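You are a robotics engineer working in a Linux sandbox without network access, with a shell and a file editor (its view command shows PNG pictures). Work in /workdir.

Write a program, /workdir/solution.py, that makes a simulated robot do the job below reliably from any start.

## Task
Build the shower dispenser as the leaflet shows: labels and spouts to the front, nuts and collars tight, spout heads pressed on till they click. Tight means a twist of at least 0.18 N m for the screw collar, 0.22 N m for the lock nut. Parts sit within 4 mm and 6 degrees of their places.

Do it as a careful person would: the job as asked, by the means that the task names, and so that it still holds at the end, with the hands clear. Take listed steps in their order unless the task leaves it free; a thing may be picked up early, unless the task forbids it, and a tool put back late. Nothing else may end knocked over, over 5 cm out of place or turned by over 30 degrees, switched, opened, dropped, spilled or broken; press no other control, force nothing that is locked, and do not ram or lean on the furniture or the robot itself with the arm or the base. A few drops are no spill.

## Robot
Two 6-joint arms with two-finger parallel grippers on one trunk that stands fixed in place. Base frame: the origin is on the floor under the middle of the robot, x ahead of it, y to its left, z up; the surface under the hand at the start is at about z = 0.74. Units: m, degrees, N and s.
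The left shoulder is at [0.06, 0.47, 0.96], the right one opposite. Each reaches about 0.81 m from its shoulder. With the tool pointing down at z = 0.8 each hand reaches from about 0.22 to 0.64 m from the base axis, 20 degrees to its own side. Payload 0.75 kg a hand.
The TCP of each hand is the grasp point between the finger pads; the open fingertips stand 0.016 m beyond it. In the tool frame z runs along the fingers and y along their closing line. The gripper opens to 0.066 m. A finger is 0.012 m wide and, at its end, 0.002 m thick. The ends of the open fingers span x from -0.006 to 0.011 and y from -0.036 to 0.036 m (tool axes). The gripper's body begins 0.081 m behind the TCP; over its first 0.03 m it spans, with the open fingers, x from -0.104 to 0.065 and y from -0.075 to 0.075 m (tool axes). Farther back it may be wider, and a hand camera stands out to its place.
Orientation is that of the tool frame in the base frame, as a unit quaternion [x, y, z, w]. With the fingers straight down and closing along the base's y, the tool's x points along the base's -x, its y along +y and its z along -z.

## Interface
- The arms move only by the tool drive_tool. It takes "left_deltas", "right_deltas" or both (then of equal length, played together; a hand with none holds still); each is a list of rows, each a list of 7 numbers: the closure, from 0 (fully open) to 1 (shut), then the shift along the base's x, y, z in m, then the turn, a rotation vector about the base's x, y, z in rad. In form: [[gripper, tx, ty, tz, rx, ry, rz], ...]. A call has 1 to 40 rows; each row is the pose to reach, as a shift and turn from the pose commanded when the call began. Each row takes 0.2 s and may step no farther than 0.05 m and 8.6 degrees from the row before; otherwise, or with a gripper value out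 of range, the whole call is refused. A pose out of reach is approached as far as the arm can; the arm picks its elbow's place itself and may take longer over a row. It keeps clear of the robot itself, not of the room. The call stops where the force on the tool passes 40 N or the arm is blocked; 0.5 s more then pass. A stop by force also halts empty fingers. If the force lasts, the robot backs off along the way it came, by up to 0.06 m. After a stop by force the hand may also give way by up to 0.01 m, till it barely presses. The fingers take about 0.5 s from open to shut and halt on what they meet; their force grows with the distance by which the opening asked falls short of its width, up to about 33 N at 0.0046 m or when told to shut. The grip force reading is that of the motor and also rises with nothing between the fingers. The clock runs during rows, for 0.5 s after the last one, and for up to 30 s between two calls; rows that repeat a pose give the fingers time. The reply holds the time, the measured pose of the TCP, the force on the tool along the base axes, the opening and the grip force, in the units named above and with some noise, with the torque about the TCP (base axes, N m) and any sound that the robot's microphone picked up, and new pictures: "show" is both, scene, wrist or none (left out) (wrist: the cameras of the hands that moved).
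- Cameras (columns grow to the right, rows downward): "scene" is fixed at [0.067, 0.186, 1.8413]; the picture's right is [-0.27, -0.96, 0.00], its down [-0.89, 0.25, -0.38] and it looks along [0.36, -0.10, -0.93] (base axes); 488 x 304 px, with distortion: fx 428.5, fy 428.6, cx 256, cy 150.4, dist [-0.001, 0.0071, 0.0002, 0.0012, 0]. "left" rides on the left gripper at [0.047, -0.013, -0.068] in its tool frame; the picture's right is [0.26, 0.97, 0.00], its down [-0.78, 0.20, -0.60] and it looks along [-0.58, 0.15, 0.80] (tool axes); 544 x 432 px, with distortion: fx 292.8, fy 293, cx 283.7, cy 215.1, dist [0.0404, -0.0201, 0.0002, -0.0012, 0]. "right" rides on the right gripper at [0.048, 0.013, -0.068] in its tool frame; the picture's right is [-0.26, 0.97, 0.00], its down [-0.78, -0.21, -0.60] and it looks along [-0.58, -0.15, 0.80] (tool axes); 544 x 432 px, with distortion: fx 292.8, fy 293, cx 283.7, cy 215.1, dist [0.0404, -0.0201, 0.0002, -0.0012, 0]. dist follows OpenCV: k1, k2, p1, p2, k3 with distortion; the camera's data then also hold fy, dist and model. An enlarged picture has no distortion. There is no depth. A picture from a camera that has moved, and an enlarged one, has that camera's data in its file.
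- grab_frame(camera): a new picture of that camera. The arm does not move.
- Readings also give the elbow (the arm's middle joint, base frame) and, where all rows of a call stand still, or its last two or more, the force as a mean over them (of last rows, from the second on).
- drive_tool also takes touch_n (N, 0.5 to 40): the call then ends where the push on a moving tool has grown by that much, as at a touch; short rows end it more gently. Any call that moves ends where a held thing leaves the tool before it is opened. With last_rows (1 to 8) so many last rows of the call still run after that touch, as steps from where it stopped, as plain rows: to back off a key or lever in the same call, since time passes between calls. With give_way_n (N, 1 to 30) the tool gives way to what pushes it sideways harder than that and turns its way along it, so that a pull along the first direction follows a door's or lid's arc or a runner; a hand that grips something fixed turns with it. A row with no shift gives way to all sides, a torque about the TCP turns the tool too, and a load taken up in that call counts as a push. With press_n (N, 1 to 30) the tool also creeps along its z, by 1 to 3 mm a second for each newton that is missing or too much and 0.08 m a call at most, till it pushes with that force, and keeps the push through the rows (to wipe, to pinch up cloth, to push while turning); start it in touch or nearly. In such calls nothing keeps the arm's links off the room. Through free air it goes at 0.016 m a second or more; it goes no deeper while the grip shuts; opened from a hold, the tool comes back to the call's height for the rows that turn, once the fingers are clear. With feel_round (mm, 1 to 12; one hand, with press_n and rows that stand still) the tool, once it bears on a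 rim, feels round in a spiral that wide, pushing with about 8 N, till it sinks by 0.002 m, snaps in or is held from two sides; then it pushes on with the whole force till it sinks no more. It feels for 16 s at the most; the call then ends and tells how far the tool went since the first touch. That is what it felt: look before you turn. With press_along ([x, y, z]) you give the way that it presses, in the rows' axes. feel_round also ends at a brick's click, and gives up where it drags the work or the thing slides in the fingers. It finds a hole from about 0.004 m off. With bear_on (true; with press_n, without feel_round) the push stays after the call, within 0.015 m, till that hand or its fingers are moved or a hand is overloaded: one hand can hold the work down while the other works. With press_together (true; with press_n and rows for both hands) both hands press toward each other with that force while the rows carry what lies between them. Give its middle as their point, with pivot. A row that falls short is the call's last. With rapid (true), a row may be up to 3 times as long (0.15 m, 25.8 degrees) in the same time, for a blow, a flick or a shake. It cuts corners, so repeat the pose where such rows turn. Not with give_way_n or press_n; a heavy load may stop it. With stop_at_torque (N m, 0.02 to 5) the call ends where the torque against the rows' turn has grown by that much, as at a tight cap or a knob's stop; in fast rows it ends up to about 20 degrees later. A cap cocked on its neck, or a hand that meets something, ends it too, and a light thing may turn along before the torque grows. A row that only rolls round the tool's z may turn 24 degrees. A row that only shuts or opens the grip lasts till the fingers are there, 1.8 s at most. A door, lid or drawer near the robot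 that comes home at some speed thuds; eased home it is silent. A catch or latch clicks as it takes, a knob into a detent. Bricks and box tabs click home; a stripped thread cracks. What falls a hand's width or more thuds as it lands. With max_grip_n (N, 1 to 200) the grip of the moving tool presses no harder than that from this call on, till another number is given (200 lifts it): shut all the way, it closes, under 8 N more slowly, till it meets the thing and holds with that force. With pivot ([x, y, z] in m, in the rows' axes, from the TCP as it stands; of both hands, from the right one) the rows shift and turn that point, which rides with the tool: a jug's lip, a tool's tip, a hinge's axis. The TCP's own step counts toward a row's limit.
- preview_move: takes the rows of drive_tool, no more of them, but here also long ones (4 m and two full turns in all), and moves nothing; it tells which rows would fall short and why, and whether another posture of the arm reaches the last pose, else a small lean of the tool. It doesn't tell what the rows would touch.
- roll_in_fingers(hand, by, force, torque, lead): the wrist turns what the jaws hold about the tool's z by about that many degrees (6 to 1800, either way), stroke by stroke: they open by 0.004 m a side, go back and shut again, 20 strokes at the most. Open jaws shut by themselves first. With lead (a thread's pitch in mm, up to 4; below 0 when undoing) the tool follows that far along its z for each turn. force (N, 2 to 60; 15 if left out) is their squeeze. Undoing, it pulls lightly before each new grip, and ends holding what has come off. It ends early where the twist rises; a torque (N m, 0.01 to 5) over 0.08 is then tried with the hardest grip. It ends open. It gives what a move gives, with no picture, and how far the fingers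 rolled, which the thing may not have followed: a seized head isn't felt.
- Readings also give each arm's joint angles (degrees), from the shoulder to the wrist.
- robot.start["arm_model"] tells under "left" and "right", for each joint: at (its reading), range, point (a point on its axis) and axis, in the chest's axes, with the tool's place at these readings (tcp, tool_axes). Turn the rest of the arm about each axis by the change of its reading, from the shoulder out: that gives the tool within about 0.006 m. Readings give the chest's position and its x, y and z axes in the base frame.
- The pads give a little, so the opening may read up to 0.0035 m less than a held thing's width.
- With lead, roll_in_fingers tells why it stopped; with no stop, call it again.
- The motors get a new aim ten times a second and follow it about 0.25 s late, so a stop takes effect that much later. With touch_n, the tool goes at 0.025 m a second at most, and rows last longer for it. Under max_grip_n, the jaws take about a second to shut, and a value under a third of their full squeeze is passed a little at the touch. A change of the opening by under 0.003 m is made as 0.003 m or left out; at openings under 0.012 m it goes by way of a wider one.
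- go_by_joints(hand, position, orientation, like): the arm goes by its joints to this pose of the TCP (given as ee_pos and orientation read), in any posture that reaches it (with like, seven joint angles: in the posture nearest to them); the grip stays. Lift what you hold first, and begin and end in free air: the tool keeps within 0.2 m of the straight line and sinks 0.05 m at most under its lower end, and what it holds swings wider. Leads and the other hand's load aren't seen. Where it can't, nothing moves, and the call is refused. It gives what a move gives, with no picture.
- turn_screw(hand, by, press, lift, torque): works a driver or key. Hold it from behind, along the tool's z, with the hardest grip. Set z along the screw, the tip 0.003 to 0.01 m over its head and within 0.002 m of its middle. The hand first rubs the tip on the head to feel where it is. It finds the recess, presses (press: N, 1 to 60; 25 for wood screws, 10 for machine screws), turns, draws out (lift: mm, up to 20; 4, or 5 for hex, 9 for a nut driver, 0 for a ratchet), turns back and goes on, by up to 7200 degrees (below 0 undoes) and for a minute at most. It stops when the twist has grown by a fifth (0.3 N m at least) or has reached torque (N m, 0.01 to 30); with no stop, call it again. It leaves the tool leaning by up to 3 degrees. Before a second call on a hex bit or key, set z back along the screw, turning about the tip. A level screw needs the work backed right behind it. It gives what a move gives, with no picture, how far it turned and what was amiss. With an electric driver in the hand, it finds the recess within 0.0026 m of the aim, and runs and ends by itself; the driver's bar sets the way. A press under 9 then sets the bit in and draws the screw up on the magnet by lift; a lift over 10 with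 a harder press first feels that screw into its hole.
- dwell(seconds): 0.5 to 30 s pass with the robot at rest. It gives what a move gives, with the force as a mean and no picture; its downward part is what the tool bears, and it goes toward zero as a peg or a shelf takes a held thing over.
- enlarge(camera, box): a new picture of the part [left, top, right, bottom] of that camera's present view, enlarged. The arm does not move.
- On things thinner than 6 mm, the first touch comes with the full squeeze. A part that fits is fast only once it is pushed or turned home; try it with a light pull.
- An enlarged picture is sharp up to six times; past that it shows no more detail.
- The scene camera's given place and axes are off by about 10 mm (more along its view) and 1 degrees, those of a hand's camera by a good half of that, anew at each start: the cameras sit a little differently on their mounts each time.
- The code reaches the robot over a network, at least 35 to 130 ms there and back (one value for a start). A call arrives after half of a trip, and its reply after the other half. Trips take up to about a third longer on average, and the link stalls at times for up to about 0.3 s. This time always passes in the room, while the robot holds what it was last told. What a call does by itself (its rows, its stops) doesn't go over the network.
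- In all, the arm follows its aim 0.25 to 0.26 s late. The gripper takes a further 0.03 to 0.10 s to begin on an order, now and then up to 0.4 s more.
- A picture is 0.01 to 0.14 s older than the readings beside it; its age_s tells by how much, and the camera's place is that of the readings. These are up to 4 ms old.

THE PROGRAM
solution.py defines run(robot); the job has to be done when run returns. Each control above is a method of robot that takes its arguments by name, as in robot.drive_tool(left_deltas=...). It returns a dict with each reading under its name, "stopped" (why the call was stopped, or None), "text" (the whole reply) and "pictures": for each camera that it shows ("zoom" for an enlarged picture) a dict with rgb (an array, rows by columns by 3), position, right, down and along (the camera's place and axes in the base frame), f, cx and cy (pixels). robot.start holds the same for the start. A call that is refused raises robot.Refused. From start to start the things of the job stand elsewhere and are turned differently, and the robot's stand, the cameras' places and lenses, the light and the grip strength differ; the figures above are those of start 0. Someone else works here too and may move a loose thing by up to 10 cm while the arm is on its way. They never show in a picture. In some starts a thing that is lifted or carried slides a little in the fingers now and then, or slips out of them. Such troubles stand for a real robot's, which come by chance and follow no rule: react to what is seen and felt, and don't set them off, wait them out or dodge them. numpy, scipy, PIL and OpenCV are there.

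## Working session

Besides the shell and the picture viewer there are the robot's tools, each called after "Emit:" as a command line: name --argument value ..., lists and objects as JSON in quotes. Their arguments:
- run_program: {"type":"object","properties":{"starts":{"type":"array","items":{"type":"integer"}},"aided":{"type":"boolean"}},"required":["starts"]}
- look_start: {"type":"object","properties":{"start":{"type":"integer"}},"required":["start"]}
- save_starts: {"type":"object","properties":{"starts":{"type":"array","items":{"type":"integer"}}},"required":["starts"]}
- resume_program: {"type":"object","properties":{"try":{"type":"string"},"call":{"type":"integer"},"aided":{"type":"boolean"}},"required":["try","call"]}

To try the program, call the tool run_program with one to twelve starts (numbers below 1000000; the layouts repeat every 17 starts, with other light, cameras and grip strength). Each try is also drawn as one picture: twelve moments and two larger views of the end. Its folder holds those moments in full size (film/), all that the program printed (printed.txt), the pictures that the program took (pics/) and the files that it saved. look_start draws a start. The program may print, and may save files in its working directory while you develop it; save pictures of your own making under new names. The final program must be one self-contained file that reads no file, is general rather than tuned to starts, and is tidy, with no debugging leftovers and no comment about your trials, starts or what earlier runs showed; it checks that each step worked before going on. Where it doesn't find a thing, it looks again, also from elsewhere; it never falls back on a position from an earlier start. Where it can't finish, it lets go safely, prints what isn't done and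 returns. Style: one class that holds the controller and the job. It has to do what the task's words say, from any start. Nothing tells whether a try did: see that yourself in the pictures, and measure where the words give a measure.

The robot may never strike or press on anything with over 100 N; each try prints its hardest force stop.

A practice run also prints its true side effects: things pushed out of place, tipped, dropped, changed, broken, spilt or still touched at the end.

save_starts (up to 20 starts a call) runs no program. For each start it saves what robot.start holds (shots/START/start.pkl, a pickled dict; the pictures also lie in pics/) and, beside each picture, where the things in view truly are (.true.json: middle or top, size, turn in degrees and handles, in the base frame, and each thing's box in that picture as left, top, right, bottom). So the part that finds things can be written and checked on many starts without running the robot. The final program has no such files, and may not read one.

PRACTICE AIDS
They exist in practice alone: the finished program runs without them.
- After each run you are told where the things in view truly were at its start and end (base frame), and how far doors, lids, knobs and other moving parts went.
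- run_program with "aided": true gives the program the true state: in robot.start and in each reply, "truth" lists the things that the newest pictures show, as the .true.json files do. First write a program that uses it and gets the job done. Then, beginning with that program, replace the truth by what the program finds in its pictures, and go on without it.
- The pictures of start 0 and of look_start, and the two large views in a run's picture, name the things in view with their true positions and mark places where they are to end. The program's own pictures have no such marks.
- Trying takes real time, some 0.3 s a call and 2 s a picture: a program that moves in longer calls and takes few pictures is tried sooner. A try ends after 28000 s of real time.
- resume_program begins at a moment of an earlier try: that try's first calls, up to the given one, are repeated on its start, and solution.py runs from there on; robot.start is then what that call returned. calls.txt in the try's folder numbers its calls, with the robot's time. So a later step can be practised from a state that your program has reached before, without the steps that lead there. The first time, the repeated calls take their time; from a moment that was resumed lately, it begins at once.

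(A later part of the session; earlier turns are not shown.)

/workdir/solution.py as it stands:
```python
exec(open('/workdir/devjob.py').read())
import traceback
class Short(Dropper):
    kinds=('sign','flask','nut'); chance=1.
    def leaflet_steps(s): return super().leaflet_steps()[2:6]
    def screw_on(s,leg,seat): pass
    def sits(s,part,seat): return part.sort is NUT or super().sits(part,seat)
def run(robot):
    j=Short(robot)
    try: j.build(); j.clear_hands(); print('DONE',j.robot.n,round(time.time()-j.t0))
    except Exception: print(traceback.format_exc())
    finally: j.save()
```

Emit:
run_program --starts '[146,148,149,150,144,206,207,208,209,210]' --aided true

```text
start 146: the program ran to its end; ended at 1382 s after 719 calls; force stops 0; side effects: none; picture: runs/047_start146/film.png
truly, at the start (base frame, m): shampoo flask middle [0.521, -0.016, 0.805], turned 163.0 degrees; shampoo sign middle [0.393, 0.17, 0.761], turned -87.0 degrees; pump insert middle [0.517, -0.273, 0.824], turned -101.0 degrees; conditioner flask middle [0.515, 0.215, 0.805], turned 151.0 degrees; conditioner sign middle [0.386, 0.31, 0.761], turned -87.0 degrees; pump insert middle [0.505, -0.332, 0.824], turned -101.0 degrees; body wash flask middle [0.696, 0.272, 0.805], turned -49.0 degrees; body wash sign middle [0.389, 0.24, 0.761], turned -87.0 degrees; pump insert middle [0.493, -0.391, 0.824], turned -101.0 degrees; locking yoke middle [0.24, -0.105, 0.754], turned -93.0 degrees; drip pan middle [0.298, 0.219, 0.749], turned -79.0 degrees; drip grid middle [0.2, 0.249, 0.754], turned -87.0 degrees; screw collar middle [0.416, -0.261, 0.749], turned -76.0 degrees; spout head middle [0.319, -0.3, 0.751], turned -101.0 degrees; screw collar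 middle [0.398, -0.362, 0.749], turned 53.0 degrees; spout head middle [0.313, -0.376, 0.751], turned -53.0 degrees
truly, at the end (base frame, m): shampoo flask middle [0.438, 0.003, 0.811], turned -90.0 degrees; shampoo sign middle [0.396, 0.003, 0.779], turned 90.0 degrees; pump insert middle [0.517, -0.273, 0.824], turned -101.0 degrees; conditioner flask middle [0.438, -0.07, 0.811], turned -90.0 degrees; conditioner sign middle [0.396, -0.07, 0.779], turned 90.0 degrees; pump insert middle [0.505, -0.332, 0.824], turned -101.0 degrees; body wash flask middle [0.439, -0.142, 0.811], turned -90.0 degrees; body wash sign middle [0.397, -0.141, 0.779], turned 90.0 degrees; pump insert middle [0.493, -0.391, 0.824], turned -101.0 degrees; locking yoke middle [0.437, -0.071, 0.854], turned 90.0 degrees; drip pan middle [0.298, 0.219, 0.749], turned -79.0 degrees; drip grid middle [0.2, 0.249, 0.754], turned -87.0 degrees; screw collar middle [0.416, -0.261, 0.749], turned -76.0 degrees; spout head middle [0.319, -0.3, 0.751], turned -101.0 degrees; screw collar middle [0.398, -0.362, 0.749], turned 53.0 degrees; spout head middle [0.313, -0.376, 0.751], turned -53.0 degrees

start 148: the program ran to its end; ended at 1800 s after 848 calls; force stops 0; side effects: none; picture: runs/047_start148/film.png
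truly, at the start (base frame, m): shampoo flask middle [0.55, 0.357, 0.805], turned 45.0 degrees; shampoo sign middle [0.473, 0.314, 0.761], turned -88.0 degrees; pump insert middle [0.623, -0.253, 0.824], turned -101.0 degrees; conditioner flask middle [0.544, 0.259, 0.805], turned -21.0 degrees; conditioner sign middle [0.469, 0.454, 0.761], turned -88.0 degrees; pump insert middle [0.611, -0.312, 0.824], turned -101.0 degrees; body wash flask middle [0.7, 0.455, 0.805], turned -117.0 degrees; body wash sign middle [0.471, 0.384, 0.761], turned -88.0 degrees; pump insert middle [0.6, -0.371, 0.824], turned -101.0 degrees; locking yoke middle [0.384, 0.053, 0.754], turned -90.0 degrees; drip pan middle [0.412, 0.361, 0.749], turned -89.0 degrees; drip grid middle [0.333, 0.389, 0.754], turned -88.0 degrees; screw collar middle [0.572, -0.177, 0.749], turned -63.0 degrees; spout head middle [0.366, -0.212, 0.751], turned -89.0 degrees; screw collar middle [0.514, -0.268, 0.749], turned -58.0 degrees; spout head middle [0.433, -0.261, 0.751], turned -87.0 degrees
truly, at the end (base frame, m): shampoo flask middle [0.537, 0.103, 0.811], turned -90.0 degrees; shampoo sign middle [0.473, 0.314, 0.756], turned -84.0 degrees; pump insert middle [0.623, -0.253, 0.824], turned -101.0 degrees; conditioner flask middle [0.539, 0.029, 0.811], turned -90.0 degrees; conditioner sign middle [0.496, 0.03, 0.779], turned -91.0 degrees; pump insert middle [0.611, -0.312, 0.824], turned -101.0 degrees; body wash flask middle [0.538, -0.042, 0.811], turned -91.0 degrees; body wash sign middle [0.503, 0.396, 0.742], turned -87.0 degrees; pump insert middle [0.6, -0.371, 0.824], turned -101.0 degrees; locking yoke middle [0.539, 0.029, 0.854], turned -90.0 degrees; drip pan middle [0.412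, 0.361, 0.749], turned -89.0 degrees; drip grid middle [0.333, 0.389, 0.754], turned -88.0 degrees; screw collar middle [0.572, -0.177, 0.749], turned -63.0 degrees; spout head middle [0.366, -0.212, 0.751], turned -89.0 degrees; screw collar middle [0.514, -0.268, 0.749], turned -58.0 degrees; spout head middle [0.433, -0.261, 0.751], turned -87.0 degrees

start 149: the program ran to its end; ended at 1791 s after 839 calls; force stops 0; side effects: none; picture: runs/047_start149/film.png
truly, at the start (base frame, m): shampoo flask middle [0.514, 0.184, 0.805], turned 14.0 degrees; shampoo sign middle [0.379, 0.261, 0.761], turned -88.0 degrees; pump insert middle [0.475, -0.204, 0.824], turned -69.0 degrees; conditioner flask middle [0.243, 0.523, 0.805], turned 30.0 degrees; conditioner sign middle [0.375, 0.401, 0.761], turned -88.0 degrees; pump insert middle [0.496, -0.26, 0.824], turned -69.0 degrees; body wash flask middle [0.481, 0.339, 0.805], turned -132.0 degrees; body wash sign middle [0.377, 0.331, 0.761], turned -88.0 degrees; pump insert middle [0.517, -0.316, 0.824], turned -69.0 degrees; locking yoke middle [0.221, -0.02, 0.754], turned -85.0 degrees; drip pan middle [0.316, 0.354, 0.749], turned -88.0 degrees; drip grid middle [0.234, 0.291, 0.754], turned -96.0 degrees; screw collar middle [0.387, -0.207, 0.749], turned -104.0 degrees; spout head middle [0.304, -0.185, 0.751], turned -126.0 degrees; screw collar middle [0.38, -0.283, 0.749], turned -75.0 degrees; spout head middle [0.29, -0.279, 0.751], turned -67.0 degrees
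truly, at the end (base frame, m): shampoo flask middle [0.437, 0.101, 0.811], turned -90.0 degrees; shampoo sign middle [0.574, 0.078, 0.742], turned -143.0 degrees; pump insert middle [0.475, -0.204, 0.824], turned -69.0 degrees; conditioner flask middle [0.437, 0.031, 0.811], turned -90.0 degrees; conditioner sign middle [0.395, 0.031, 0.779], turned 90.0 degrees; pump insert middle [0.496, -0.26, 0.824], turned -69.0 degrees; body wash flask middle [0.438, -0.042, 0.811], turned -90.0 degrees; body wash sign middle [0.395, -0.042, 0.779], turned -90.0 degrees; pump insert middle [0.517, -0.316, 0.824], turned -69.0 degrees; locking yoke middle [0.438, 0.03, 0.854], turned -90.0 degrees; drip pan middle [0.314, 0.354, 0.749], turned -89.0 degrees; drip grid middle [0.234, 0.291, 0.754], turned -96.0 degrees; screw collar middle [0.387, -0.207, 0.749], turned -104.0 degrees; spout head middle [0.304, -0.185, 0.751], turned -126.0 degrees; screw collar middle [0.38, -0.283, 0.749], turned -75.0 degrees; spout head middle [0.29, -0.279, 0.751], turned -67.0 degrees

start 150: the program ran to its end; ended at 1636 s after 855 calls; force stops 0; side effects: none; picture: runs/047_start150/film.png
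truly, at the start (base frame, m): shampoo flask middle [0.636, 0.352, 0.805], turned 164.0 degrees; shampoo sign middle [0.431, 0.143, 0.761], turned -104.0 degrees; pump insert middle [0.525, -0.311, 0.824], turned -106.0 degrees; conditioner flask middle [0.543, 0.264, 0.805], turned -166.0 degrees; conditioner sign middle [0.465, 0.279, 0.761], turned -104.0 degrees; pump insert middle [0.508, -0.369, 0.824], turned -106.0 degrees; body wash flask middle [0.505, 0.016, 0.805], turned 100.0 degrees; body wash sign middle [0.448, 0.211, 0.761], turned -104.0 degrees; pump insert middle [0.491, -0.426, 0.824], turned -106.0 degrees; locking yoke middle [0.251, -0.073, 0.754], turned -88.0 degrees; drip pan middle [0.352, 0.236, 0.749], turned 86.0 degrees; drip grid middle [0.239, 0.226, 0.754], turned -96.0 degrees; screw collar middle [0.5, -0.194, 0.749], turned -114.0 degrees; spout head middle [0.312, -0.29, 0.751], turned -100.0 degrees; screw collar middle [0.389, -0.302, 0.749], turned -79.0 degrees; spout head middle [0.348, -0.358, 0.751], turned -89.0 degrees
truly, at the end (base frame, m): shampoo flask middle [0.438, 0.002, 0.811], turned -90.0 degrees; shampoo sign middle [0.426, 0.348, 0.742], turned -150.0 degrees; pump insert middle [0.525, -0.311, 0.824], turned -106.0 degrees; conditioner flask middle [0.439, -0.071, 0.811], turned -90.0 degrees; conditioner sign middle [0.396, -0.071, 0.779], turned -90.0 degrees; pump insert middle [0.508, -0.369, 0.824], turned -106.0 degrees; body wash flask middle [0.439, -0.142, 0.811], turned -90.0 degrees; body wash sign middle [0.397, -0.141, 0.779], turned -90.0 degrees; pump insert middle [0.491, -0.426, 0.824], turned -106.0 degrees; locking yoke middle [0.438, -0.071, 0.854], turned -90.0 degrees; drip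 pan middle [0.351, 0.241, 0.749], turned 86.0 degrees; drip grid middle [0.239, 0.226, 0.754], turned -96.0 degrees; screw collar middle [0.337, -0.421, 0.749], turned -107.0 degrees; spout head middle [0.312, -0.29, 0.751], turned -100.0 degrees; screw collar middle [0.389, -0.302, 0.749], turned -79.0 degrees; spout head middle [0.348, -0.358, 0.751], turned -89.0 degrees

start 144: the program ran to its end; ended at 1481 s after 866 calls; force stops 0; side effects: none; picture: runs/047_start144/film.png
truly, at the start (base frame, m): shampoo flask middle [0.53, 0.336, 0.805], turned -26.0 degrees; shampoo sign middle [0.43, 0.215, 0.761], turned -84.0 degrees; pump insert middle [0.508, -0.359, 0.824], turned -69.0 degrees; conditioner flask middle [0.242, 0.124, 0.805], turned 78.0 degrees; conditioner sign middle [0.415, 0.354, 0.761], turned -84.0 degrees; pump insert middle [0.529, -0.415, 0.824], turned -69.0 degrees; body wash flask middle [0.542, 0.243, 0.805], turned 74.0 degrees; body wash sign middle [0.423, 0.285, 0.761], turned -84.0 degrees; pump insert middle [0.55, -0.471, 0.824], turned -69.0 degrees; locking yoke middle [0.274, -0.096, 0.754], turned -92.0 degrees; drip pan middle [0.309, 0.316, 0.749], turned -81.0 degrees; drip grid middle [0.229, 0.263, 0.754], turned -93.0 degrees; screw collar middle [0.381, -0.291, 0.749], turned -102.0 degrees; spout head middle [0.406, -0.228, 0.751], turned -113.0 degrees; screw collar middle [0.387, -0.371, 0.749], turned -65.0 degrees; spout head middle [0.284, -0.295, 0.751], turned -68.0 degrees
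truly, at the end (base frame, m): shampoo flask middle [0.439, 0.001, 0.811], turned -91.0 degrees; shampoo sign middle [0.351, 0.141, 0.742], turned 137.0 degrees; pump insert middle [0.508, -0.359, 0.824], turned -69.0 degrees; conditioner flask middle [0.438, -0.071, 0.811], turned -90.0 degrees; conditioner sign middle [0.397, -0.071, 0.779], turned 90.0 degrees; pump insert middle [0.529, -0.415, 0.824], turned -69.0 degrees; body wash flask middle [0.439, -0.142, 0.811], turned -89.0 degrees; body wash sign middle [0.397, -0.142, 0.779], turned -90.0 degrees; pump insert middle [0.55, -0.471, 0.824], turned -69.0 degrees; locking yoke middle [0.438, -0.07, 0.854], turned 90.0 degrees; drip pan middle [0.309, 0.316, 0.749], turned -81.0 degrees; drip grid middle [0.229, 0.263, 0.754], turned -93.0 degrees; screw collar middle [0.381, -0.291, 0.749], turned -102.0 degrees; spout head middle [0.311, -0.359, 0.751], turned -38.0 degrees; screw collar middle [0.387, -0.371, 0.749], turned -65.0 degrees; spout head middle [0.284, -0.295, 0.751], turned -68.0 degrees

start 206: the program ran to its end; ended at 1252 s after 627 calls; force stops 0; side effects: none; picture: runs/047_start206/film.png
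truly, at the start (base frame, m): shampoo flask middle [0.511, 0.132, 0.805], turned 69.0 degrees; shampoo sign middle [0.368, 0.259, 0.761], turned -86.0 degrees; pump insert middle [0.484, -0.16, 0.824], turned -96.0 degrees; conditioner flask middle [0.49, 0.211, 0.805], turned 0.0 degrees; conditioner sign middle [0.359, 0.399, 0.761], turned -86.0 degrees; pump insert middle [0.478, -0.22, 0.824], turned -96.0 degrees; body wash flask middle [0.509, 0.508, 0.805], turned 140.0 degrees; body wash sign middle [0.363, 0.329, 0.761], turned -86.0 degrees; pump insert middle [0.472, -0.279, 0.824], turned -96.0 degrees; locking yoke middle [0.261, 0.012, 0.754], turned -85.0 degrees; drip pan middle [0.271, 0.281, 0.749], turned -93.0 degrees; drip grid middle [0.207, 0.352, 0.754], turned -91.0 degrees; screw collar middle [0.379, -0.209, 0.749], turned -97.0 degrees; spout head middle [0.365, -0.158, 0.751], turned -90.0 degrees; screw collar middle [0.389, -0.278, 0.749], turned -6.0 degrees; spout head middle [0.289, -0.188, 0.751], turned -92.0 degrees
truly, at the end (base frame, m): shampoo flask middle [0.439, 0.103, 0.811], turned -90.0 degrees; shampoo sign middle [0.395, 0.103, 0.779], turned 90.0 degrees; pump insert middle [0.484, -0.16, 0.824], turned -96.0 degrees; conditioner flask middle [0.439, 0.029, 0.812], turned -90.0 degrees; conditioner sign middle [0.395, 0.031, 0.779], turned 90.0 degrees; pump insert middle [0.478, -0.22, 0.824], turned -96.0 degrees; body wash flask middle [0.437, -0.042, 0.811], turned -90.0 degrees; body wash sign middle [0.396, -0.041, 0.779], turned 90.0 degrees; pump insert middle [0.472, -0.279, 0.824], turned -96.0 degrees; locking yoke middle [0.438, 0.031, 0.854], turned 90.0 degrees; drip pan middle [0.271, 0.281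, 0.749], turned -93.0 degrees; drip grid middle [0.207, 0.352, 0.754], turned -91.0 degrees; screw collar middle [0.379, -0.209, 0.749], turned -97.0 degrees; spout head middle [0.365, -0.158, 0.751], turned -90.0 degrees; screw collar middle [0.389, -0.278, 0.749], turned -6.0 degrees; spout head middle [0.289, -0.188, 0.751], turned -92.0 degrees

start 207: the program ran to its end; ended at 1336 s after 690 calls; force stops 0; side effects: none; picture: runs/047_start207/film.png
truly, at the start (base frame, m): shampoo flask middle [0.548, 0.217, 0.805], turned -81.0 degrees; shampoo sign middle [0.483, 0.18, 0.761], turned -86.0 degrees; pump insert middle [0.606, -0.324, 0.824], turned -86.0 degrees; conditioner flask middle [0.661, -0.129, 0.805], turned -84.0 degrees; conditioner sign middle [0.473, 0.319, 0.761], turned -86.0 degrees; pump insert middle [0.61, -0.384, 0.824], turned -86.0 degrees; body wash flask middle [0.637, 0.058, 0.805], turned 18.0 degrees; body wash sign middle [0.478, 0.25, 0.761], turned -86.0 degrees; pump insert middle [0.615, -0.444, 0.824], turned -86.0 degrees; locking yoke middle [0.331, -0.107, 0.754], turned -93.0 degrees; drip pan middle [0.407, 0.247, 0.749], turned -90.0 degrees; drip grid middle [0.333, 0.237, 0.754], turned -86.0 degrees; screw collar middle [0.597, -0.19, 0.749], turned -100.0 degrees; spout head middle [0.423, -0.308, 0.751], turned -94.0 degrees; screw collar middle [0.528, -0.319, 0.749], turned 123.0 degrees; spout head middle [0.474, -0.388, 0.751], turned -175.0 degrees
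truly, at the end (base frame, m): shampoo flask middle [0.538, 0.002, 0.811], turned -90.0 degrees; shampoo sign middle [0.497, 0.001, 0.779], turned 90.0 degrees; pump insert middle [0.606, -0.324, 0.824], turned -86.0 degrees; conditioner flask middle [0.539, -0.071, 0.811], turned -90.0 degrees; conditioner sign middle [0.497, -0.067, 0.782], turned 63.0 degrees; pump insert middle [0.61, -0.384, 0.824], turned -86.0 degrees; body wash flask middle [0.539, -0.141, 0.811], turned -90.0 degrees; body wash sign middle [0.496, -0.141, 0.779], turned -91.0 degrees; pump insert middle [0.615, -0.444, 0.824], turned -86.0 degrees; locking yoke middle [0.539, -0.07, 0.854], turned 90.0 degrees; drip pan middle [0.407, 0.247, 0.749], turned -90.0 degrees; drip grid middle [0.333, 0.237, 0.754], turned -86.0 degrees; screw collar middle [0.597, -0.19, 0.749], turned -100.0 degrees; spout head middle [0.423, -0.308, 0.751], turned -94.0 degrees; screw collar middle [0.528, -0.319, 0.749], turned 123.0 degrees; spout head middle [0.474, -0.388, 0.751], turned -175.0 degrees

start 208: the program ran to its end; ended at 1281 s after 666 calls; force stops 0; side effects: none; picture: runs/047_start208/film.png
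truly, at the start (base frame, m): shampoo flask middle [0.513, 0.26, 0.805], turned -91.0 degrees; shampoo sign middle [0.372, 0.35, 0.761], turned -92.0 degrees; pump insert middle [0.535, -0.146, 0.824], turned -90.0 degrees; conditioner flask middle [0.623, 0.495, 0.805], turned 82.0 degrees; conditioner sign middle [0.377, 0.49, 0.761], turned -92.0 degrees; pump insert middle [0.535, -0.206, 0.824], turned -90.0 degrees; body wash flask middle [0.477, 0.505, 0.805], turned 119.0 degrees; body wash sign middle [0.374, 0.42, 0.761], turned -92.0 degrees; pump insert middle [0.535, -0.266, 0.824], turned -90.0 degrees; locking yoke middle [0.236, 0.156, 0.754], turned -98.0 degrees; drip pan middle [0.313, 0.44, 0.749], turned -90.0 degrees; drip grid middle [0.245, 0.427, 0.754], turned -82.0 degrees; screw collar middle [0.455, -0.094, 0.749], turned -88.0 degrees; spout head middle [0.394, -0.039, 0.751], turned -92.0 degrees; screw collar middle [0.456, -0.187, 0.749], turned 6.0 degrees; spout head middle [0.222, -0.113, 0.751], turned -84.0 degrees
truly, at the end (base frame, m): shampoo flask middle [0.439, 0.201, 0.811], turned -90.0 degrees; shampoo sign middle [0.396, 0.202, 0.779], turned 90.0 degrees; pump insert middle [0.535, -0.146, 0.824], turned -90.0 degrees; conditioner flask middle [0.439, 0.129, 0.811], turned -90.0 degrees; conditioner sign middle [0.414, 0.489, 0.742], turned -89.0 degrees; pump insert middle [0.535, -0.206, 0.824], turned -90.0 degrees; body wash flask middle [0.439, 0.057, 0.811], turned -90.0 degrees; body wash sign middle [0.396, 0.058, 0.779], turned 90.0 degrees; pump insert middle [0.535, -0.266, 0.824], turned -90.0 degrees; locking yoke middle [0.437, 0.129, 0.854], turned -90.0 degrees; drip pan middle [0.313, 0.44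, 0.749], turned -90.0 degrees; drip grid middle [0.245, 0.427, 0.754], turned -82.0 degrees; screw collar middle [0.455, -0.094, 0.749], turned -88.0 degrees; spout head middle [0.394, -0.039, 0.751], turned -92.0 degrees; screw collar middle [0.456, -0.187, 0.749], turned 6.0 degrees; spout head middle [0.222, -0.113, 0.751], turned -84.0 degrees

start 209: the program ran to its end; ended at 983 s after 529 calls; force stops 0; side effects: none; picture: runs/047_start209/film.png
truly, at the start (base frame, m): shampoo flask middle [0.735, 0.363, 0.805], turned -177.0 degrees; shampoo sign middle [0.45, 0.185, 0.761], turned -82.0 degrees; pump insert middle [0.642, -0.287, 0.824], turned -109.0 degrees; conditioner flask middle [0.668, 0.256, 0.805], turned -14.0 degrees; conditioner sign middle [0.429, 0.324, 0.761], turned -82.0 degrees; pump insert middle [0.623, -0.343, 0.824], turned -109.0 degrees; body wash flask middle [0.558, 0.185, 0.805], turned 39.0 degrees; body wash sign middle [0.439, 0.255, 0.761], turned -82.0 degrees; pump insert middle [0.603, -0.4, 0.824], turned -109.0 degrees; locking yoke middle [0.32, 0.003, 0.754], turned -94.0 degrees; drip pan middle [0.329, 0.292, 0.749], turned -95.0 degrees; drip grid middle [0.243, 0.226, 0.754], turned -89.0 degrees; screw collar middle [0.483, -0.215, 0.749], turned -91.0 degrees; spout head middle [0.41, -0.196, 0.751], turned 110.0 degrees; screw collar middle [0.502, -0.278, 0.749], turned -101.0 degrees; spout head middle [0.396, -0.265, 0.751], turned 134.0 degrees
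truly, at the end (base frame, m): shampoo flask middle [0.489, 0.051, 0.811], turned -91.0 degrees; shampoo sign middle [0.446, 0.051, 0.779], turned -90.0 degrees; pump insert middle [0.642, -0.287, 0.824], turned -109.0 degrees; conditioner flask middle [0.489, -0.021, 0.811], turned -91.0 degrees; conditioner sign middle [0.447, -0.021, 0.779], turned 90.0 degrees; pump insert middle [0.623, -0.343, 0.824], turned -109.0 degrees; body wash flask middle [0.488, -0.092, 0.811], turned -90.0 degrees; body wash sign middle [0.446, -0.093, 0.779], turned -90.0 degrees; pump insert middle [0.603, -0.4, 0.824], turned -109.0 degrees; locking yoke middle [0.488, -0.02, 0.854], turned -90.0 degrees; drip pan middle [0.329, 0.292, 0.749], turned -95.0 degrees; drip grid middle [0.243, 0.226, 0.754], turned -89.0 degrees; screw collar middle [0.483, -0.215, 0.749], turned -91.0 degrees; spout head middle [0.41, -0.196, 0.751], turned 110.0 degrees; screw collar middle [0.502, -0.278, 0.749], turned -101.0 degrees; spout head middle [0.396, -0.265, 0.751], turned 134.0 degrees

start 210: the program ran to its end; ended at 2402 s after 1142 calls; force stops 0; side effects: none; picture: runs/047_start210/film.png
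truly, at the start (base frame, m): shampoo flask middle [0.586, 0.438, 0.805], turned 22.0 degrees; shampoo sign middle [0.399, 0.289, 0.761], turned -83.0 degrees; pump insert middle [0.503, -0.121, 0.824], turned -81.0 degrees; conditioner flask middle [0.53, 0.0, 0.805], turned 145.0 degrees; conditioner sign middle [0.382, 0.428, 0.761], turned -83.0 degrees; pump insert middle [0.512, -0.18, 0.824], turned -81.0 degrees; body wash flask middle [0.58, 0.577, 0.805], turned 94.0 degrees; body wash sign middle [0.39, 0.359, 0.761], turned -83.0 degrees; pump insert middle [0.521, -0.239, 0.824], turned -81.0 degrees; locking yoke middle [0.242, 0.02, 0.754], turned -96.0 degrees; drip pan middle [0.289, 0.332, 0.749], turned -93.0 degrees; drip grid middle [0.219, 0.314, 0.754], turned -85.0 degrees; screw collar middle [0.397, -0.181, 0.749], turned -91.0 degrees; spout head middle [0.403, -0.098, 0.751], turned 113.0 degrees; screw collar middle [0.384, -0.234, 0.749], turned -5.0 degrees; spout head middle [0.272, -0.226, 0.751], turned -116.0 degrees
truly, at the end (base frame, m): shampoo flask middle [0.439, 0.152, 0.811], turned -90.0 degrees; shampoo sign middle [0.437, 0.303, 0.742], turned -173.0 degrees; pump insert middle [0.503, -0.121, 0.824], turned -81.0 degrees; conditioner flask middle [0.439, 0.081, 0.811], turned -90.0 degrees; conditioner sign middle [0.465, 0.465, 0.742], turned -158.0 degrees; pump insert middle [0.512, -0.18, 0.824], turned -81.0 degrees; body wash flask middle [0.439, 0.007, 0.811], turned -90.0 degrees; body wash sign middle [0.396, 0.007, 0.779], turned -90.0 degrees; pump insert middle [0.521, -0.239, 0.824], turned -81.0 degrees; locking yoke middle [0.438, 0.079, 0.854], turned -90.0 degrees; drip pan middle [0.289, 0.332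, 0.749], turned -93.0 degrees; drip grid middle [0.219, 0.314, 0.754], turned -85.0 degrees; screw collar middle [0.397, -0.181, 0.749], turned -91.0 degrees; spout head middle [0.403, -0.098, 0.751], turned 113.0 degrees; screw collar middle [0.384, -0.234, 0.749], turned -5.0 degrees; spout head middle [0.272, -0.226, 0.751], turned -116.0 degrees
```

```bash
cd /workdir; cp final_045.py solution.py; for s in 148 149 150 144 207 208 210; do echo "=== $s"; grep -E "Starting over: [^d]|STOPPED|Error|Looking|Planning|DONE|taps ([5-9]|[1-9][0-9])|FOUND.*tilt [1-9][0-9]|LOST|SKIPPED|CARRY.*sign" runs/047_start$s/log.txt | cut -c1-150 | uniq -c | head -40; done
```

```text
=== 148
      1 CARRY body wash sign l g5 lean-40 az90>90 c4.0 span  to [-42. -72.  22.]
      1 FOUND body wash sign [512.19 396.29 742.8 ] tilt 90 true-est [ 8.8 -7.6  6.2] yaw -4 tilt 114
      1 CARRY conditioner sign l g5 lean-20 az270>90 c2.0 span  to [-42.   0.  22.]
      1 FOUND conditioner sign [539.67 489.41 741.87] tilt 90 true-est [ 1.3 -5.9  0.1] yaw 53 tilt 90
      1 CARRY conditioner sign l g41 lean70 az180>0 c20.8 span  to [-42.   0.  22.]
      1 CARRY shampoo sign l g5 lean-5 az270>90 c1.3 span  to [-42.  72.  22.]
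      1 CARRY shampoo sign l g41 lean-5 az180>180 c2.2 span  to [-42.  72.  22.]
      1 Starting over: the shampoo sign does not go into its place.
      1 FOUND shampoo sign [486.45 323.19 755.7 ] tilt 90 true-est [ 0.4 -5.2  0.3] yaw -22 tilt 90
      1 CARRY shampoo sign l g41 lean90 az0>0 c40.9 span  to [-213.39  222.49    2.4 ]
      1 Starting over: the shampoo sign does not go into its place.
      1 Looking on: there is no place to look from.
      1 LOST shampoo sign [([0.474, 0.313, 0.756], 90)]
      1 SKIPPED body wash sign the shampoo sign was not found
      1 Looking again: no grasp is found.
      1 FOUND body wash sign [488.24 393.64 741.68] tilt 90 true-est [-0.2 -6.7  0.3] yaw -50 tilt 90
      1 Looking again: no grasp is found.
      1 FOUND body wash sign [487.81 394.01 741.52] tilt 90 true-est [ 0.2 -7.   0.5] yaw -39 tilt 90
      1 Looking again: no grasp is found.
      1 FOUND body wash sign [487.27 394.24 741.4 ] tilt 90 true-est [ 0.8 -7.4  0.6] yaw -2 tilt 90
      1 Looking again: no grasp is found.
      1 FOUND body wash sign [493.86 396.12 743.87] tilt 0 true-est [ 11.1  -8.1 -18.9] yaw 0 tilt 90
      1 Looking again: no grasp is found.
      1 FOUND body wash sign [479.59 394.14 741.77] tilt 90 true-est [ 8.4 -7.1  0.2] yaw -56 tilt 90
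      1 Looking again: no grasp is found.
      1 FOUND body wash sign [486.53 393.72 741.52] tilt 90 true-est [ 1.5 -6.8  0.5] yaw 57 tilt 90
      1 Looking again: no grasp is found.
      1 FOUND body wash sign [487.84 393.08 742.12] tilt 90 true-est [34.1 -4.1 -0.1] yaw 49 tilt 90
      1 Looking again: no grasp is found.
      1 FOUND body wash sign [487.53 392.9  741.64] tilt 90 true-est [ 0.5 -5.9  0.4] yaw 13 tilt 90
      1 Looking again: no grasp is found.
      1 FOUND body wash sign [488.3  393.41 741.81] tilt 90 true-est [-0.3 -6.4  0.2] yaw -62 tilt 90
      1 Looking again: no grasp is found.
      1 FOUND body wash sign [489.36 396.51 743.2 ] tilt 0 true-est [ 15.6  -8.5 -18.2] yaw 0 tilt 90
      1 Looking again: no grasp is found.
      1 FOUND body wash sign [487.76 393.45 741.86] tilt 90 true-est [ 0.3 -6.5  0.1] yaw -62 tilt 90
      1 Looking again: no grasp is found.
      1 FOUND body wash sign [487.75 393.47 741.46] tilt 90 true-est [ 0.3 -6.4  0.5] yaw 38 tilt 90
      1 Looking again: no grasp is found.
      1 FOUND body wash sign [486.05 393.44 743.24] tilt 0 true-est [ 19.   -5.4 -18.2] yaw 0 tilt 90
=== 149
      1 CARRY body wash sign l g5 lean-15 az270>90 c1.6 span  to [-42. -72.  22.]
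      1 FOUND body wash sign [371.7  334.73 749.47] tilt 15 true-est [ 4.2 -0.3  0.1] yaw -1 tilt 15
      1 CARRY body wash sign l g5 lean20 az270>270 c2.6 span  to [-42. -72.  22.]
      1 CARRY conditioner sign l g5 lean0 az270>90 c1.2 span  to [-42.   0.  22.]
      1 CARRY conditioner sign l g41 lean-5 az0>180 c2.1 span  to [-42.   0.  22.]
      1 CARRY shampoo sign l g5 lean0 az90>90 c1.2 span  to [-42.  72.  22.]
      1 FOUND shampoo sign [348.5  257.86 743.97] tilt 0 true-est [-1.5 -0.9 -7. ] yaw 0 tilt 138
      1 CARRY shampoo sign l g5 lean0 az90>90 c1.2 span  to [-42.  72.  22.]
      1 Starting over: the fingers missed the shampoo sign.
      1 FOUND shampoo sign [336.74 257.99 743.69] tilt 0 true-est [10.3 -1.  -6.7] yaw -1 tilt 138
      1 CARRY shampoo sign l g41 lean0 az180>180 c2.1 span  to [-42.  72.  22.]
      1 CARRY shampoo sign l g41 lean0 az0>180 c2.1 span  to [-42.  72.  22.]
      1 Starting over: the shampoo sign is not where it was.
      1 FOUND shampoo sign [382.55 102.33 744.83] tilt 0 true-est [ 8.4 -1.3 16.2] yaw 0 tilt 90
      1 Looking again: no grasp is found.
      1 FOUND shampoo sign [380.23 102.71 746.19] tilt 0 true-est [10.8 -1.7 14.8] yaw -1 tilt 90
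      1 CARRY shampoo sign l g41 lean40 az0>0 c18.4 span  to [-42.  72.  22.]
      1 Starting over: the shampoo sign does not go into its place.
      1 FOUND shampoo sign [582.38  66.05 741.83] tilt 90 true-est [ 2.  -1.5  0.2] yaw -35 tilt 90
      1 Looking again: no grasp is found.
      1 FOUND shampoo sign [582.29  65.7  741.54] tilt 90 true-est [ 2.1 -1.2  0.5] yaw -18 tilt 90
      1 Looking again: no grasp is found.
      1 FOUND shampoo sign [582.23  66.35 742.17] tilt 90 true-est [ 2.1 -1.8 -0.2] yaw -54 tilt 90
      1 Looking again: no grasp is found.
      1 FOUND shampoo sign [581.42  66.68 742.66] tilt 90 true-est [ 3.  -2.1 -0.7] yaw -40 tilt 90
      1 Looking again: no grasp is found.
      1 FOUND shampoo sign [582.31  65.98 741.32] tilt 90 true-est [ 2.  -1.5  0.7] yaw -32 tilt 90
      1 Looking again: no grasp is found.
      1 FOUND shampoo sign [581.75  65.69 742.64] tilt 90 true-est [ 2.6 -1.2 -0.6] yaw -54 tilt 90
      1 Looking again: no grasp is found.
      1 FOUND shampoo sign [582.37  65.89 741.9 ] tilt 90 true-est [ 2.  -1.4  0.1] yaw -17 tilt 90
      1 Looking again: no grasp is found.
      1 FOUND shampoo sign [581.93  65.29 742.31] tilt 90 true-est [ 2.4 -0.8 -0.3] yaw 8 tilt 90
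      1 Looking again: no grasp is found.
      1 FOUND shampoo sign [582.28  66.33 741.47] tilt 90 true-est [ 2.1 -1.8  0.5] yaw -34 tilt 90
      1 Looking again: no grasp is found.
      1 FOUND shampoo sign [582.09  65.92 742.33] tilt 90 true-est [ 2.3 -1.4 -0.3] yaw -37 tilt 90
      1 Looking again: no grasp is found.
      1 FOUND shampoo sign [582.15  65.59 741.81] tilt 90 true-est [ 2.2 -1.1  0.2] yaw 12 tilt 90
      1 Looking again: no grasp is found.
=== 150
      1 CARRY body wash sign l g5 lean-5 az270>90 c6.9 span  to [-42.  72.  22.]
      1 FOUND body wash sign [443.05 217.52 749.03] tilt 15 true-est [ 4.9 -3.2  0.6] yaw 0 tilt 14
      1 CARRY body wash sign l g5 lean10 az270>270 c8.9 span  to [-42.  72.  22.]
      1  INSERTED body wash sign taps 7
      1 CARRY body wash sign r g41 lean-10 az180>180 c2.4 span  to [-42. -72.  22.]
      1 CARRY conditioner sign l g5 lean25 az90>270 c2.2 span  to [-42.   0.  22.]
      1 CARRY conditioner sign l g5 lean-20 az90>90 c3.2 span  to [-42.   0.  22.]
      1 CARRY shampoo sign l g5 lean-5 az90>90 c1.3 span  to [-42.  72.  22.]
      1 FOUND shampoo sign [409.79 152.08 742.34] tilt 90 true-est [ 3.8 -3.9  7.7] yaw -49 tilt 115
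      1 CARRY shampoo sign l g41 lean90 az0>0 c41.0 span  to [ 58.27 417.96   2.4 ]
      1 Starting over: the shampoo sign does not go into its place.
      1 FOUND shampoo sign [410.8  152.57 742.45] tilt 90 true-est [ 3.7 -3.6  6.6] yaw -88 tilt 115
      1 CARRY shampoo sign l g41 lean70 az180>180 c44.8 span  to [ 77.2  414.25   2.4 ]
      1 Looking again: no grasp is found.
      1 FOUND shampoo sign [513.93 346.74 741.36] tilt 90 true-est [ 3.9 -2.3  0.6] yaw -82 tilt 90
      1 CARRY shampoo sign l g41 lean90 az180>180 c45.0 span  to [ 38.46 416.53   2.4 ]
      1 Looking again: no grasp is found.
      1 FOUND shampoo sign [473.73 348.81 741.3 ] tilt 90 true-est [ 5.1 -2.2  0.7] yaw 52 tilt 90
      1 CARRY shampoo sign l g41 lean-90 az180>180 c42.0 span  to [ 21.74 419.23   2.4 ]
      1 Looking again: no grasp is found.
      1 FOUND shampoo sign [457.21 350.59 741.64] tilt 90 true-est [ 4.5 -2.2  0.4] yaw -73 tilt 90
      1 CARRY shampoo sign l g41 lean-90 az0>0 c42.0 span  to [ 30.76 419.42   2.4 ]
      1 Looking again: no grasp is found.
      1 FOUND shampoo sign [466.87 351.87 740.58] tilt 90 true-est [ 5.5 -2.9  1.4] yaw 8 tilt 90
      1 Looking again: no grasp is found.
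      1 FOUND shampoo sign [466.85 351.24 740.96] tilt 90 true-est [ 5.4 -2.2  1. ] yaw -18 tilt 90
      1 Looking again: no grasp is found.
      1 FOUND shampoo sign [467.2  351.25 741.7 ] tilt 90 true-est [ 5.2 -2.2  0.3] yaw -38 tilt 90
      1 CARRY shampoo sign l g41 lean-90 az0>0 c41.9 span  to [-26.   413.47   2.4 ]
      1 Looking again: no grasp is found.
      1 FOUND shampoo sign [409.46 345.99 741.88] tilt 90 true-est [ 5.7 -3.1  0.1] yaw 89 tilt 90
      1 CARRY shampoo sign l g41 lean-90 az180>180 c70.8 span  to [ 86.87 179.91   2.4 ]
      1 Looking again: no grasp is found.
      1 FOUND shampoo sign [522.1  111.83 741.64] tilt 90 true-est [ 4.6 -3.4  0.4] yaw -89 tilt 90
      1 CARRY shampoo sign l g41 lean-90 az0>0 c42.6 span  to [ 35.71 419.35   2.4 ]
      1 Looking again: no grasp is found.
      1 FOUND shampoo sign [470.08 351.57 741.47] tilt 90 true-est [ 5.6 -1.9  0.5] yaw -31 tilt 90
      1 CARRY shampoo sign l g41 lean-90 az180>180 c42.2 span  to [ -6.89 404.     2.4 ]
      1 Looking again: no grasp is found.
      1 FOUND shampoo sign [428.99 335.4  742.02] tilt 90 true-est [ 5.6 -2.1 -0. ] yaw -88 tilt 90
=== 144
      1 CARRY body wash sign l g5 lean-10 az270>90 c7.0 span  to [-42.  72.  22.]
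      1 FOUND body wash sign [423.65 283.53 749.33] tilt 15 true-est [-2.1  5.8  0.2] yaw 0 tilt 15
      1 CARRY body wash sign l g5 lean55 az270>270 c6.2 span  to [-42. -72.  22.]
      1 CARRY conditioner sign l g5 lean25 az270>270 c2.4 span  to [-42.   0.  22.]
      1 FOUND conditioner sign [418.84 338.01 749.62] tilt 15 true-est [-3.8  4.7  1. ] yaw -6 tilt 20
      1 CARRY conditioner sign l g5 lean-25 az270>90 c3.2 span  to [-42.   0.  22.]
      1 CARRY shampoo sign l g5 lean-10 az90>90 c1.3 span  to [-42.  72.  22.]
      1 FOUND shampoo sign [496.62 211.03 742.79] tilt 90 true-est [-1.6  4.6 -0.8] yaw 40 tilt 90
      1 CARRY shampoo sign l g41 lean70 az0>0 c41.6 span  to [-106.19  195.34    2.4 ]
      1 Looking again: no grasp is found.
      1 FOUND shampoo sign [334.3  118.82 741.46] tilt 90 true-est [-0.8  5.1  0.5] yaw -75 tilt 90
      1 CARRY shampoo sign l g41 lean-90 az180>180 c41.0 span  to [-88.59 189.47   2.4 ]
      1 Looking again: no grasp is found.
      1 FOUND shampoo sign [350.39 114.48 742.07] tilt 90 true-est [-0.5  4.9 -0.1] yaw -69 tilt 90
      1 CARRY shampoo sign l g41 lean90 az180>180 c41.0 span  to [-113.77  213.56    2.4 ]
      1 CARRY shampoo sign l g41 lean90 az180>180 c41.0 span  to [-85.85 191.76   2.4 ]
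      1 CARRY shampoo sign l g41 lean-90 az0>0 c41.0 span  to [-36.99 182.52   2.4 ]
      1 CARRY shampoo sign l g41 lean90 az180>180 c41.3 span  to [-101.63  181.      2.4 ]
      1 CARRY shampoo sign l g41 lean90 az180>180 c41.4 span  to [-34.17 184.95   2.4 ]
      1 CARRY shampoo sign l g41 lean90 az180>180 c41.2 span  to [-90.12 200.83   2.4 ]
      1 CARRY shampoo sign l g41 lean90 az180>180 c41.1 span  to [-39.31 178.74   2.4 ]
      1 CARRY shampoo sign l g41 lean90 az180>180 c41.0 span  to [-83.8  192.73   2.4 ]
      1 CARRY shampoo sign l g41 lean-90 az0>0 c41.0 span  to [-93.48 195.07   2.4 ]
      1 CARRY shampoo sign l g41 lean-90 az0>0 c41.0 span  to [-46.42 176.82   2.4 ]
      1 CARRY shampoo sign l g41 lean90 az180>180 c41.1 span  to [-108.92  215.88    2.4 ]
      1 CARRY shampoo sign l g41 lean90 az180>180 c41.0 span  to [-67.68 196.88   2.4 ]
      1 CARRY shampoo sign l g41 lean-90 az0>0 c41.0 span  to [-107.51  191.2     2.4 ]
      1 Looking again: no grasp is found.
      1 FOUND shampoo sign [331.27 117.38 741.23] tilt 90 true-est [-1.1  4.5  0.8] yaw -65 tilt 90
      1 CARRY shampoo sign l g41 lean-90 az180>180 c41.0 span  to [-55.87 187.75   2.4 ]
      1 CARRY shampoo sign l g41 lean-90 az180>180 c41.0 span  to [-100.29  197.17    2.4 ]
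      1 SKIPPED shampoo sign the tries at this step are used up
      1 Starting over: the fingers do not get round the lock nut.
      1 DONE 866 1934
=== 207
      1 CARRY body wash sign l g5 lean-20 az90>90 c12.1 span  to [-42.  72.  22.]
      1 CARRY body wash sign l g41 lean25 az0>0 c12.5 span  to [-42.  72.  22.]
      1 Starting over: no clear way for the left arm.
      1 CARRY body wash sign l g5 lean25 az270>270 c14.2 span  to [-42.  72.  22.]
      1 CARRY body wash sign r g41 lean35 az0>0 c5.0 span  to [-42. -72.  22.]
      1 CARRY conditioner sign l g5 lean-20 az270>90 c11.0 span  to [-42.  72.  22.]
      1 FOUND conditioner sign [474.08 325.08 745.52] tilt 0 true-est [-4.1 -1.1  1.5] yaw 5 tilt 90
      1 CARRY conditioner sign l g41 lean30 az180>0 c13.0 span  to [-42.  72.  22.]
      1 Starting over: the fingers missed the conditioner sign.
      1 FOUND conditioner sign [472.65 320.04 746.92] tilt 0 true-est [-2.6  1.   0.1] yaw 79 tilt 90
      1 CARRY conditioner sign l g5 lean25 az90>270 c13.1 span  to [-42.  72.  22.]
      1 Starting over: the conditioner sign is not where it was.
      1 FOUND conditioner sign [470.93 319.87 748.11] tilt 0 true-est [-0.9  1.1 -1.1] yaw 79 tilt 90
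      1 CARRY conditioner sign l g41 lean45 az0>0 c15.1 span  to [-42.  72.  22.]
      1 Starting over: the fingers missed the conditioner sign.
      1 FOUND conditioner sign [469.78 325.98 749.34] tilt 0 true-est [ 1.2 -7.  -2.3] yaw 89 tilt 90
      1 CARRY conditioner sign l g5 lean-20 az90>90 c17.0 span  to [-42.  72.  22.]
      1 CARRY conditioner sign r g5 lean30 az90>90 c4.8 span  to [-42.   0.  22.]
      1 CARRY conditioner sign r g5 lean-15 az270>270 c3.8 span  to [-42.   0.  22.]
      1 CARRY shampoo sign l g41 lean30 az0>0 c3.6 span  to [-42.  72.  22.]
      1 CARRY shampoo sign l g5 lean-20 az270>90 c4.0 span  to [-42.  72.  22.]
      1 FOUND body wash flask [622.81 106.09 764.09] tilt 90 true-est [ 1.  -3.9 -0.1] yaw 94 tilt 90
      1 DONE 690 1857
=== 208
      1 CARRY body wash sign l g5 lean0 az270>270 c1.2 span  to [-42. -72.  22.]
      1 CARRY body wash sign l g41 lean0 az0>180 c2.1 span  to [-42. -72.  22.]
      1  INSERTED body wash sign taps 6
      1 CARRY conditioner sign l g5 lean0 az270>270 c1.2 span  to [-42.   0.  22.]
      1 FOUND conditioner sign [399.4  488.51 741.37] tilt 90 true-est [-2.4  0.2  0.6] yaw 1 tilt 90
      1 CARRY shampoo sign l g5 lean0 az270>270 c1.2 span  to [-42.  72.  22.]
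      1 CARRY shampoo sign l g41 lean0 az0>180 c2.1 span  to [-42.  72.  22.]
      1 Looking again: no grasp is found.
      1 FOUND conditioner sign [399.6  488.68 741.81] tilt 90 true-est [-2.6  0.1  0.2] yaw 2 tilt 90
      1 Looking again: no grasp is found.
      1 FOUND conditioner sign [399.83 488.63 741.45] tilt 90 true-est [-2.8  0.2  0.6] yaw 5 tilt 90
      1 Looking again: no grasp is found.
      1 FOUND conditioner sign [399.49 488.23 741.5 ] tilt 90 true-est [-2.5  0.5  0.5] yaw -24 tilt 90
      1 Looking again: no grasp is found.
      1 FOUND conditioner sign [399.53 488.52 742.69] tilt 90 true-est [-2.5  0.3 -0.7] yaw -80 tilt 90
      1 Looking again: no grasp is found.
      1 FOUND conditioner sign [399.73 487.97 742.12] tilt 90 true-est [-2.7  0.9 -0.1] yaw -4 tilt 90
      1 Looking again: no grasp is found.
      1 FOUND conditioner sign [399.8  488.32 741.74] tilt 90 true-est [-2.8  0.4  0.3] yaw 49 tilt 90
      1 Looking again: no grasp is found.
      1 FOUND conditioner sign [399.33 489.02 741.85] tilt 90 true-est [-2.3 -0.   0.2] yaw -41 tilt 90
      1 Looking again: no grasp is found.
      1 FOUND conditioner sign [399.83 488.25 741.35] tilt 90 true-est [-2.8  0.5  0.6] yaw 21 tilt 90
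      1 Looking again: no grasp is found.
      1 FOUND conditioner sign [399.55 488.15 740.92] tilt 90 true-est [-2.6  0.7  1.1] yaw 1 tilt 90
      1 Looking again: no grasp is found.
      1 FOUND conditioner sign [399.82 488.11 740.81] tilt 90 true-est [-2.8  0.6  1.2] yaw -7 tilt 90
      1 Looking again: no grasp is found.
      1 FOUND conditioner sign [398.79 488.2  741.56] tilt 90 true-est [-1.8  0.6  0.4] yaw -20 tilt 90
      1 Looking again: no grasp is found.
      1 FOUND conditioner sign [399.82 488.44 741.49] tilt 90 true-est [-2.8  0.5  0.5] yaw 83 tilt 90
      1 Looking again: no grasp is found.
      1 FOUND conditioner sign [399.3  488.23 742.08] tilt 90 true-est [-2.3  0.6 -0.1] yaw -38 tilt 90
      1 Looking again: no grasp is found.
      1 FOUND conditioner sign [399.01 487.99 741.8 ] tilt 90 true-est [-2.   0.9  0.2] yaw -33 tilt 90
      1 Looking again: no grasp is found.
      1 FOUND conditioner sign [399.08 489.27 742.07] tilt 90 true-est [-2.1 -0.4 -0.1] yaw 48 tilt 90
      1 Looking again: no grasp is found.
      1 FOUND conditioner sign [399.45 488.71 741.63] tilt 90 true-est [-2.4  0.   0.4] yaw -58 tilt 90
      1 Looking again: no grasp is found.
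=== 210
      1 CARRY body wash sign l g5 lean-5 az270>90 c1.3 span  to [-42. -72.  22.]
      1 FOUND body wash sign [414.32 361.32 742.58] tilt 0 true-est [ 4.7 -0.3 -2.6] yaw 0 tilt 180
      1 CARRY body wash sign l g5 lean-5 az90>90 c1.3 span  to [-42. -72.  22.]
      1 CARRY conditioner sign l g5 lean0 az270>270 c1.2 span  to [-42.   0.  22.]
      1 FOUND conditioner sign [445.83 445.89 741.82] tilt 90 true-est [ 1.4 -1.8  0.2] yaw -4 tilt 90
      1 CARRY conditioner sign l g41 lean-90 az180>180 c40.9 span  to [ 43.88 382.6    2.4 ]
      1 CARRY shampoo sign l g5 lean0 az90>270 c1.2 span  to [-42.  72.  22.]
      1 FOUND shampoo sign [433.8  321.7  741.19] tilt 90 true-est [ 1.2 -1.8  0.8] yaw -41 tilt 90
      1 Looking again: no grasp is found.
      1 FOUND conditioner sign [480.75 463.64 741.62] tilt 90 true-est [ 0.6 -2.1  0.4] yaw -89 tilt 90
      1 FOUND shampoo sign [434.11 321.07 741.99] tilt 90 true-est [ 0.8 -1.2  0. ] yaw -44 tilt 90
      1 CARRY conditioner sign l g41 lean-90 az0>0 c40.9 span  to [ 42.51 283.96   2.4 ]
      1 Looking again: no grasp is found.
      1 FOUND conditioner sign [480.02 363.96 741.3 ] tilt 90 true-est [ 0.2 -0.6  0.7] yaw 87 tilt 90
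      1 FOUND shampoo sign [433.82 321.05 741.39] tilt 90 true-est [ 1.1 -1.2  0.6] yaw -54 tilt 90
      1 CARRY conditioner sign l g41 lean-90 az180>180 c41.0 span  to [  7.65 293.86   2.4 ]
      1 Looking again: no grasp is found.
      1 FOUND conditioner sign [444.08 373.67 740.5 ] tilt 90 true-est [ 1.1 -1.4  1.5] yaw -47 tilt 90
      1 FOUND shampoo sign [434.03 321.45 741.43] tilt 90 true-est [ 0.9 -1.6  0.6] yaw -77 tilt 90
      1 Looking again: no grasp is found.
      1 FOUND conditioner sign [444.18 373.96 741.4 ] tilt 90 true-est [ 0.9 -1.7  0.6] yaw 74 tilt 90
      1 FOUND shampoo sign [434.04 321.35 741.33] tilt 90 true-est [ 0.9 -1.5  0.7] yaw -31 tilt 90
      1 CARRY conditioner sign l g41 lean-90 az180>180 c41.0 span  to [ 19.7 295.8   2.4]
      1 Looking again: no grasp is found.
      1 FOUND conditioner sign [457.1  377.26 741.29] tilt 90 true-est [ 0.7 -1.3  0.7] yaw -71 tilt 90
      1 FOUND shampoo sign [434.38 321.58 741.82] tilt 90 true-est [ 0.7 -1.7  0.2] yaw -48 tilt 90
      1 CARRY conditioner sign l g41 lean-90 az180>180 c41.0 span  to [ 14.04 278.16   2.4 ]
      1 Looking again: no grasp is found.
      1 FOUND conditioner sign [452.39 358.16 741.61] tilt 90 true-est [ 0.3 -1.6  0.4] yaw 42 tilt 90
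      1 FOUND shampoo sign [434.12 321.37 741.53] tilt 90 true-est [ 0.8 -1.5  0.5] yaw -3 tilt 90
      1 CARRY conditioner sign l g41 lean-90 az180>180 c40.9 span  to [ 34.88 387.35   2.4 ]
      1 Looking again: no grasp is found.
      1 FOUND conditioner sign [470.74 467.45 740.56] tilt 90 true-est [ 1.  -1.4  1.4] yaw -68 tilt 90
      1 FOUND shampoo sign [433.9  321.2  741.83] tilt 90 true-est [ 0.8 -1.4  0.2] yaw -30 tilt 90
      1 Looking again: no grasp is found.
      1 FOUND conditioner sign [471.89 467.86 741.21] tilt 90 true-est [-0.  -1.8  0.8] yaw -81 tilt 90
      1 FOUND shampoo sign [433.73 321.45 740.92] tilt 90 true-est [ 1.2 -1.6  1.1] yaw -7 tilt 90
      1 CARRY conditioner sign l g41 lean-90 az0>0 c41.0 span  to [ 86.14 193.03   2.4 ]
      1 Looking again: no grasp is found.
      1 FOUND conditioner sign [522.81 274.05 740.94] tilt 90 true-est [ 1.6 -1.9  1.1] yaw -43 tilt 90
```

```bash
cd /workdir; for f in runs/0[2-4]*/log.txt; do awk -v f=$f '/^CARRY/{c=$0; n++} /held thing left|slipped/{print substr(f,6,14), n, substr(c,7,45)}' $f; done | uniq; ls runs/0[2-4]*/log.txt | wc -l; cat runs/0[2-4]*/log.txt | grep -c "^CARRY"
```

```text
032_start100/l 13 lock nut l g27 lean0 az315>105 c2.7 span 150 
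032_start103/l 3 drip grid r g4 lean0 az90>90 c1.0 span  to [-
043_start118/l 13 lock nut l g27 lean0 az225>97.5 c3.6 span 150
043_start130/l 13 locking yoke l g48 lean-10 az270>90 c0.9 span
043_start132/l 9 locking yoke l g44 lean5 az180>180 c6.9 span 
044_start145/l 6 body wash sign l g41 lean20 az0>0 c19.7 span 
046_start205/l 13 locking yoke r g48 lean0 az90>270 c0.8 span  
047_start148/l 14 locking yoke l g48 lean-35 az90>90 c2.6 span 
047_start148/l 15 locking yoke l g48 lean35 az270>270 c3.9 span
87
1196
```

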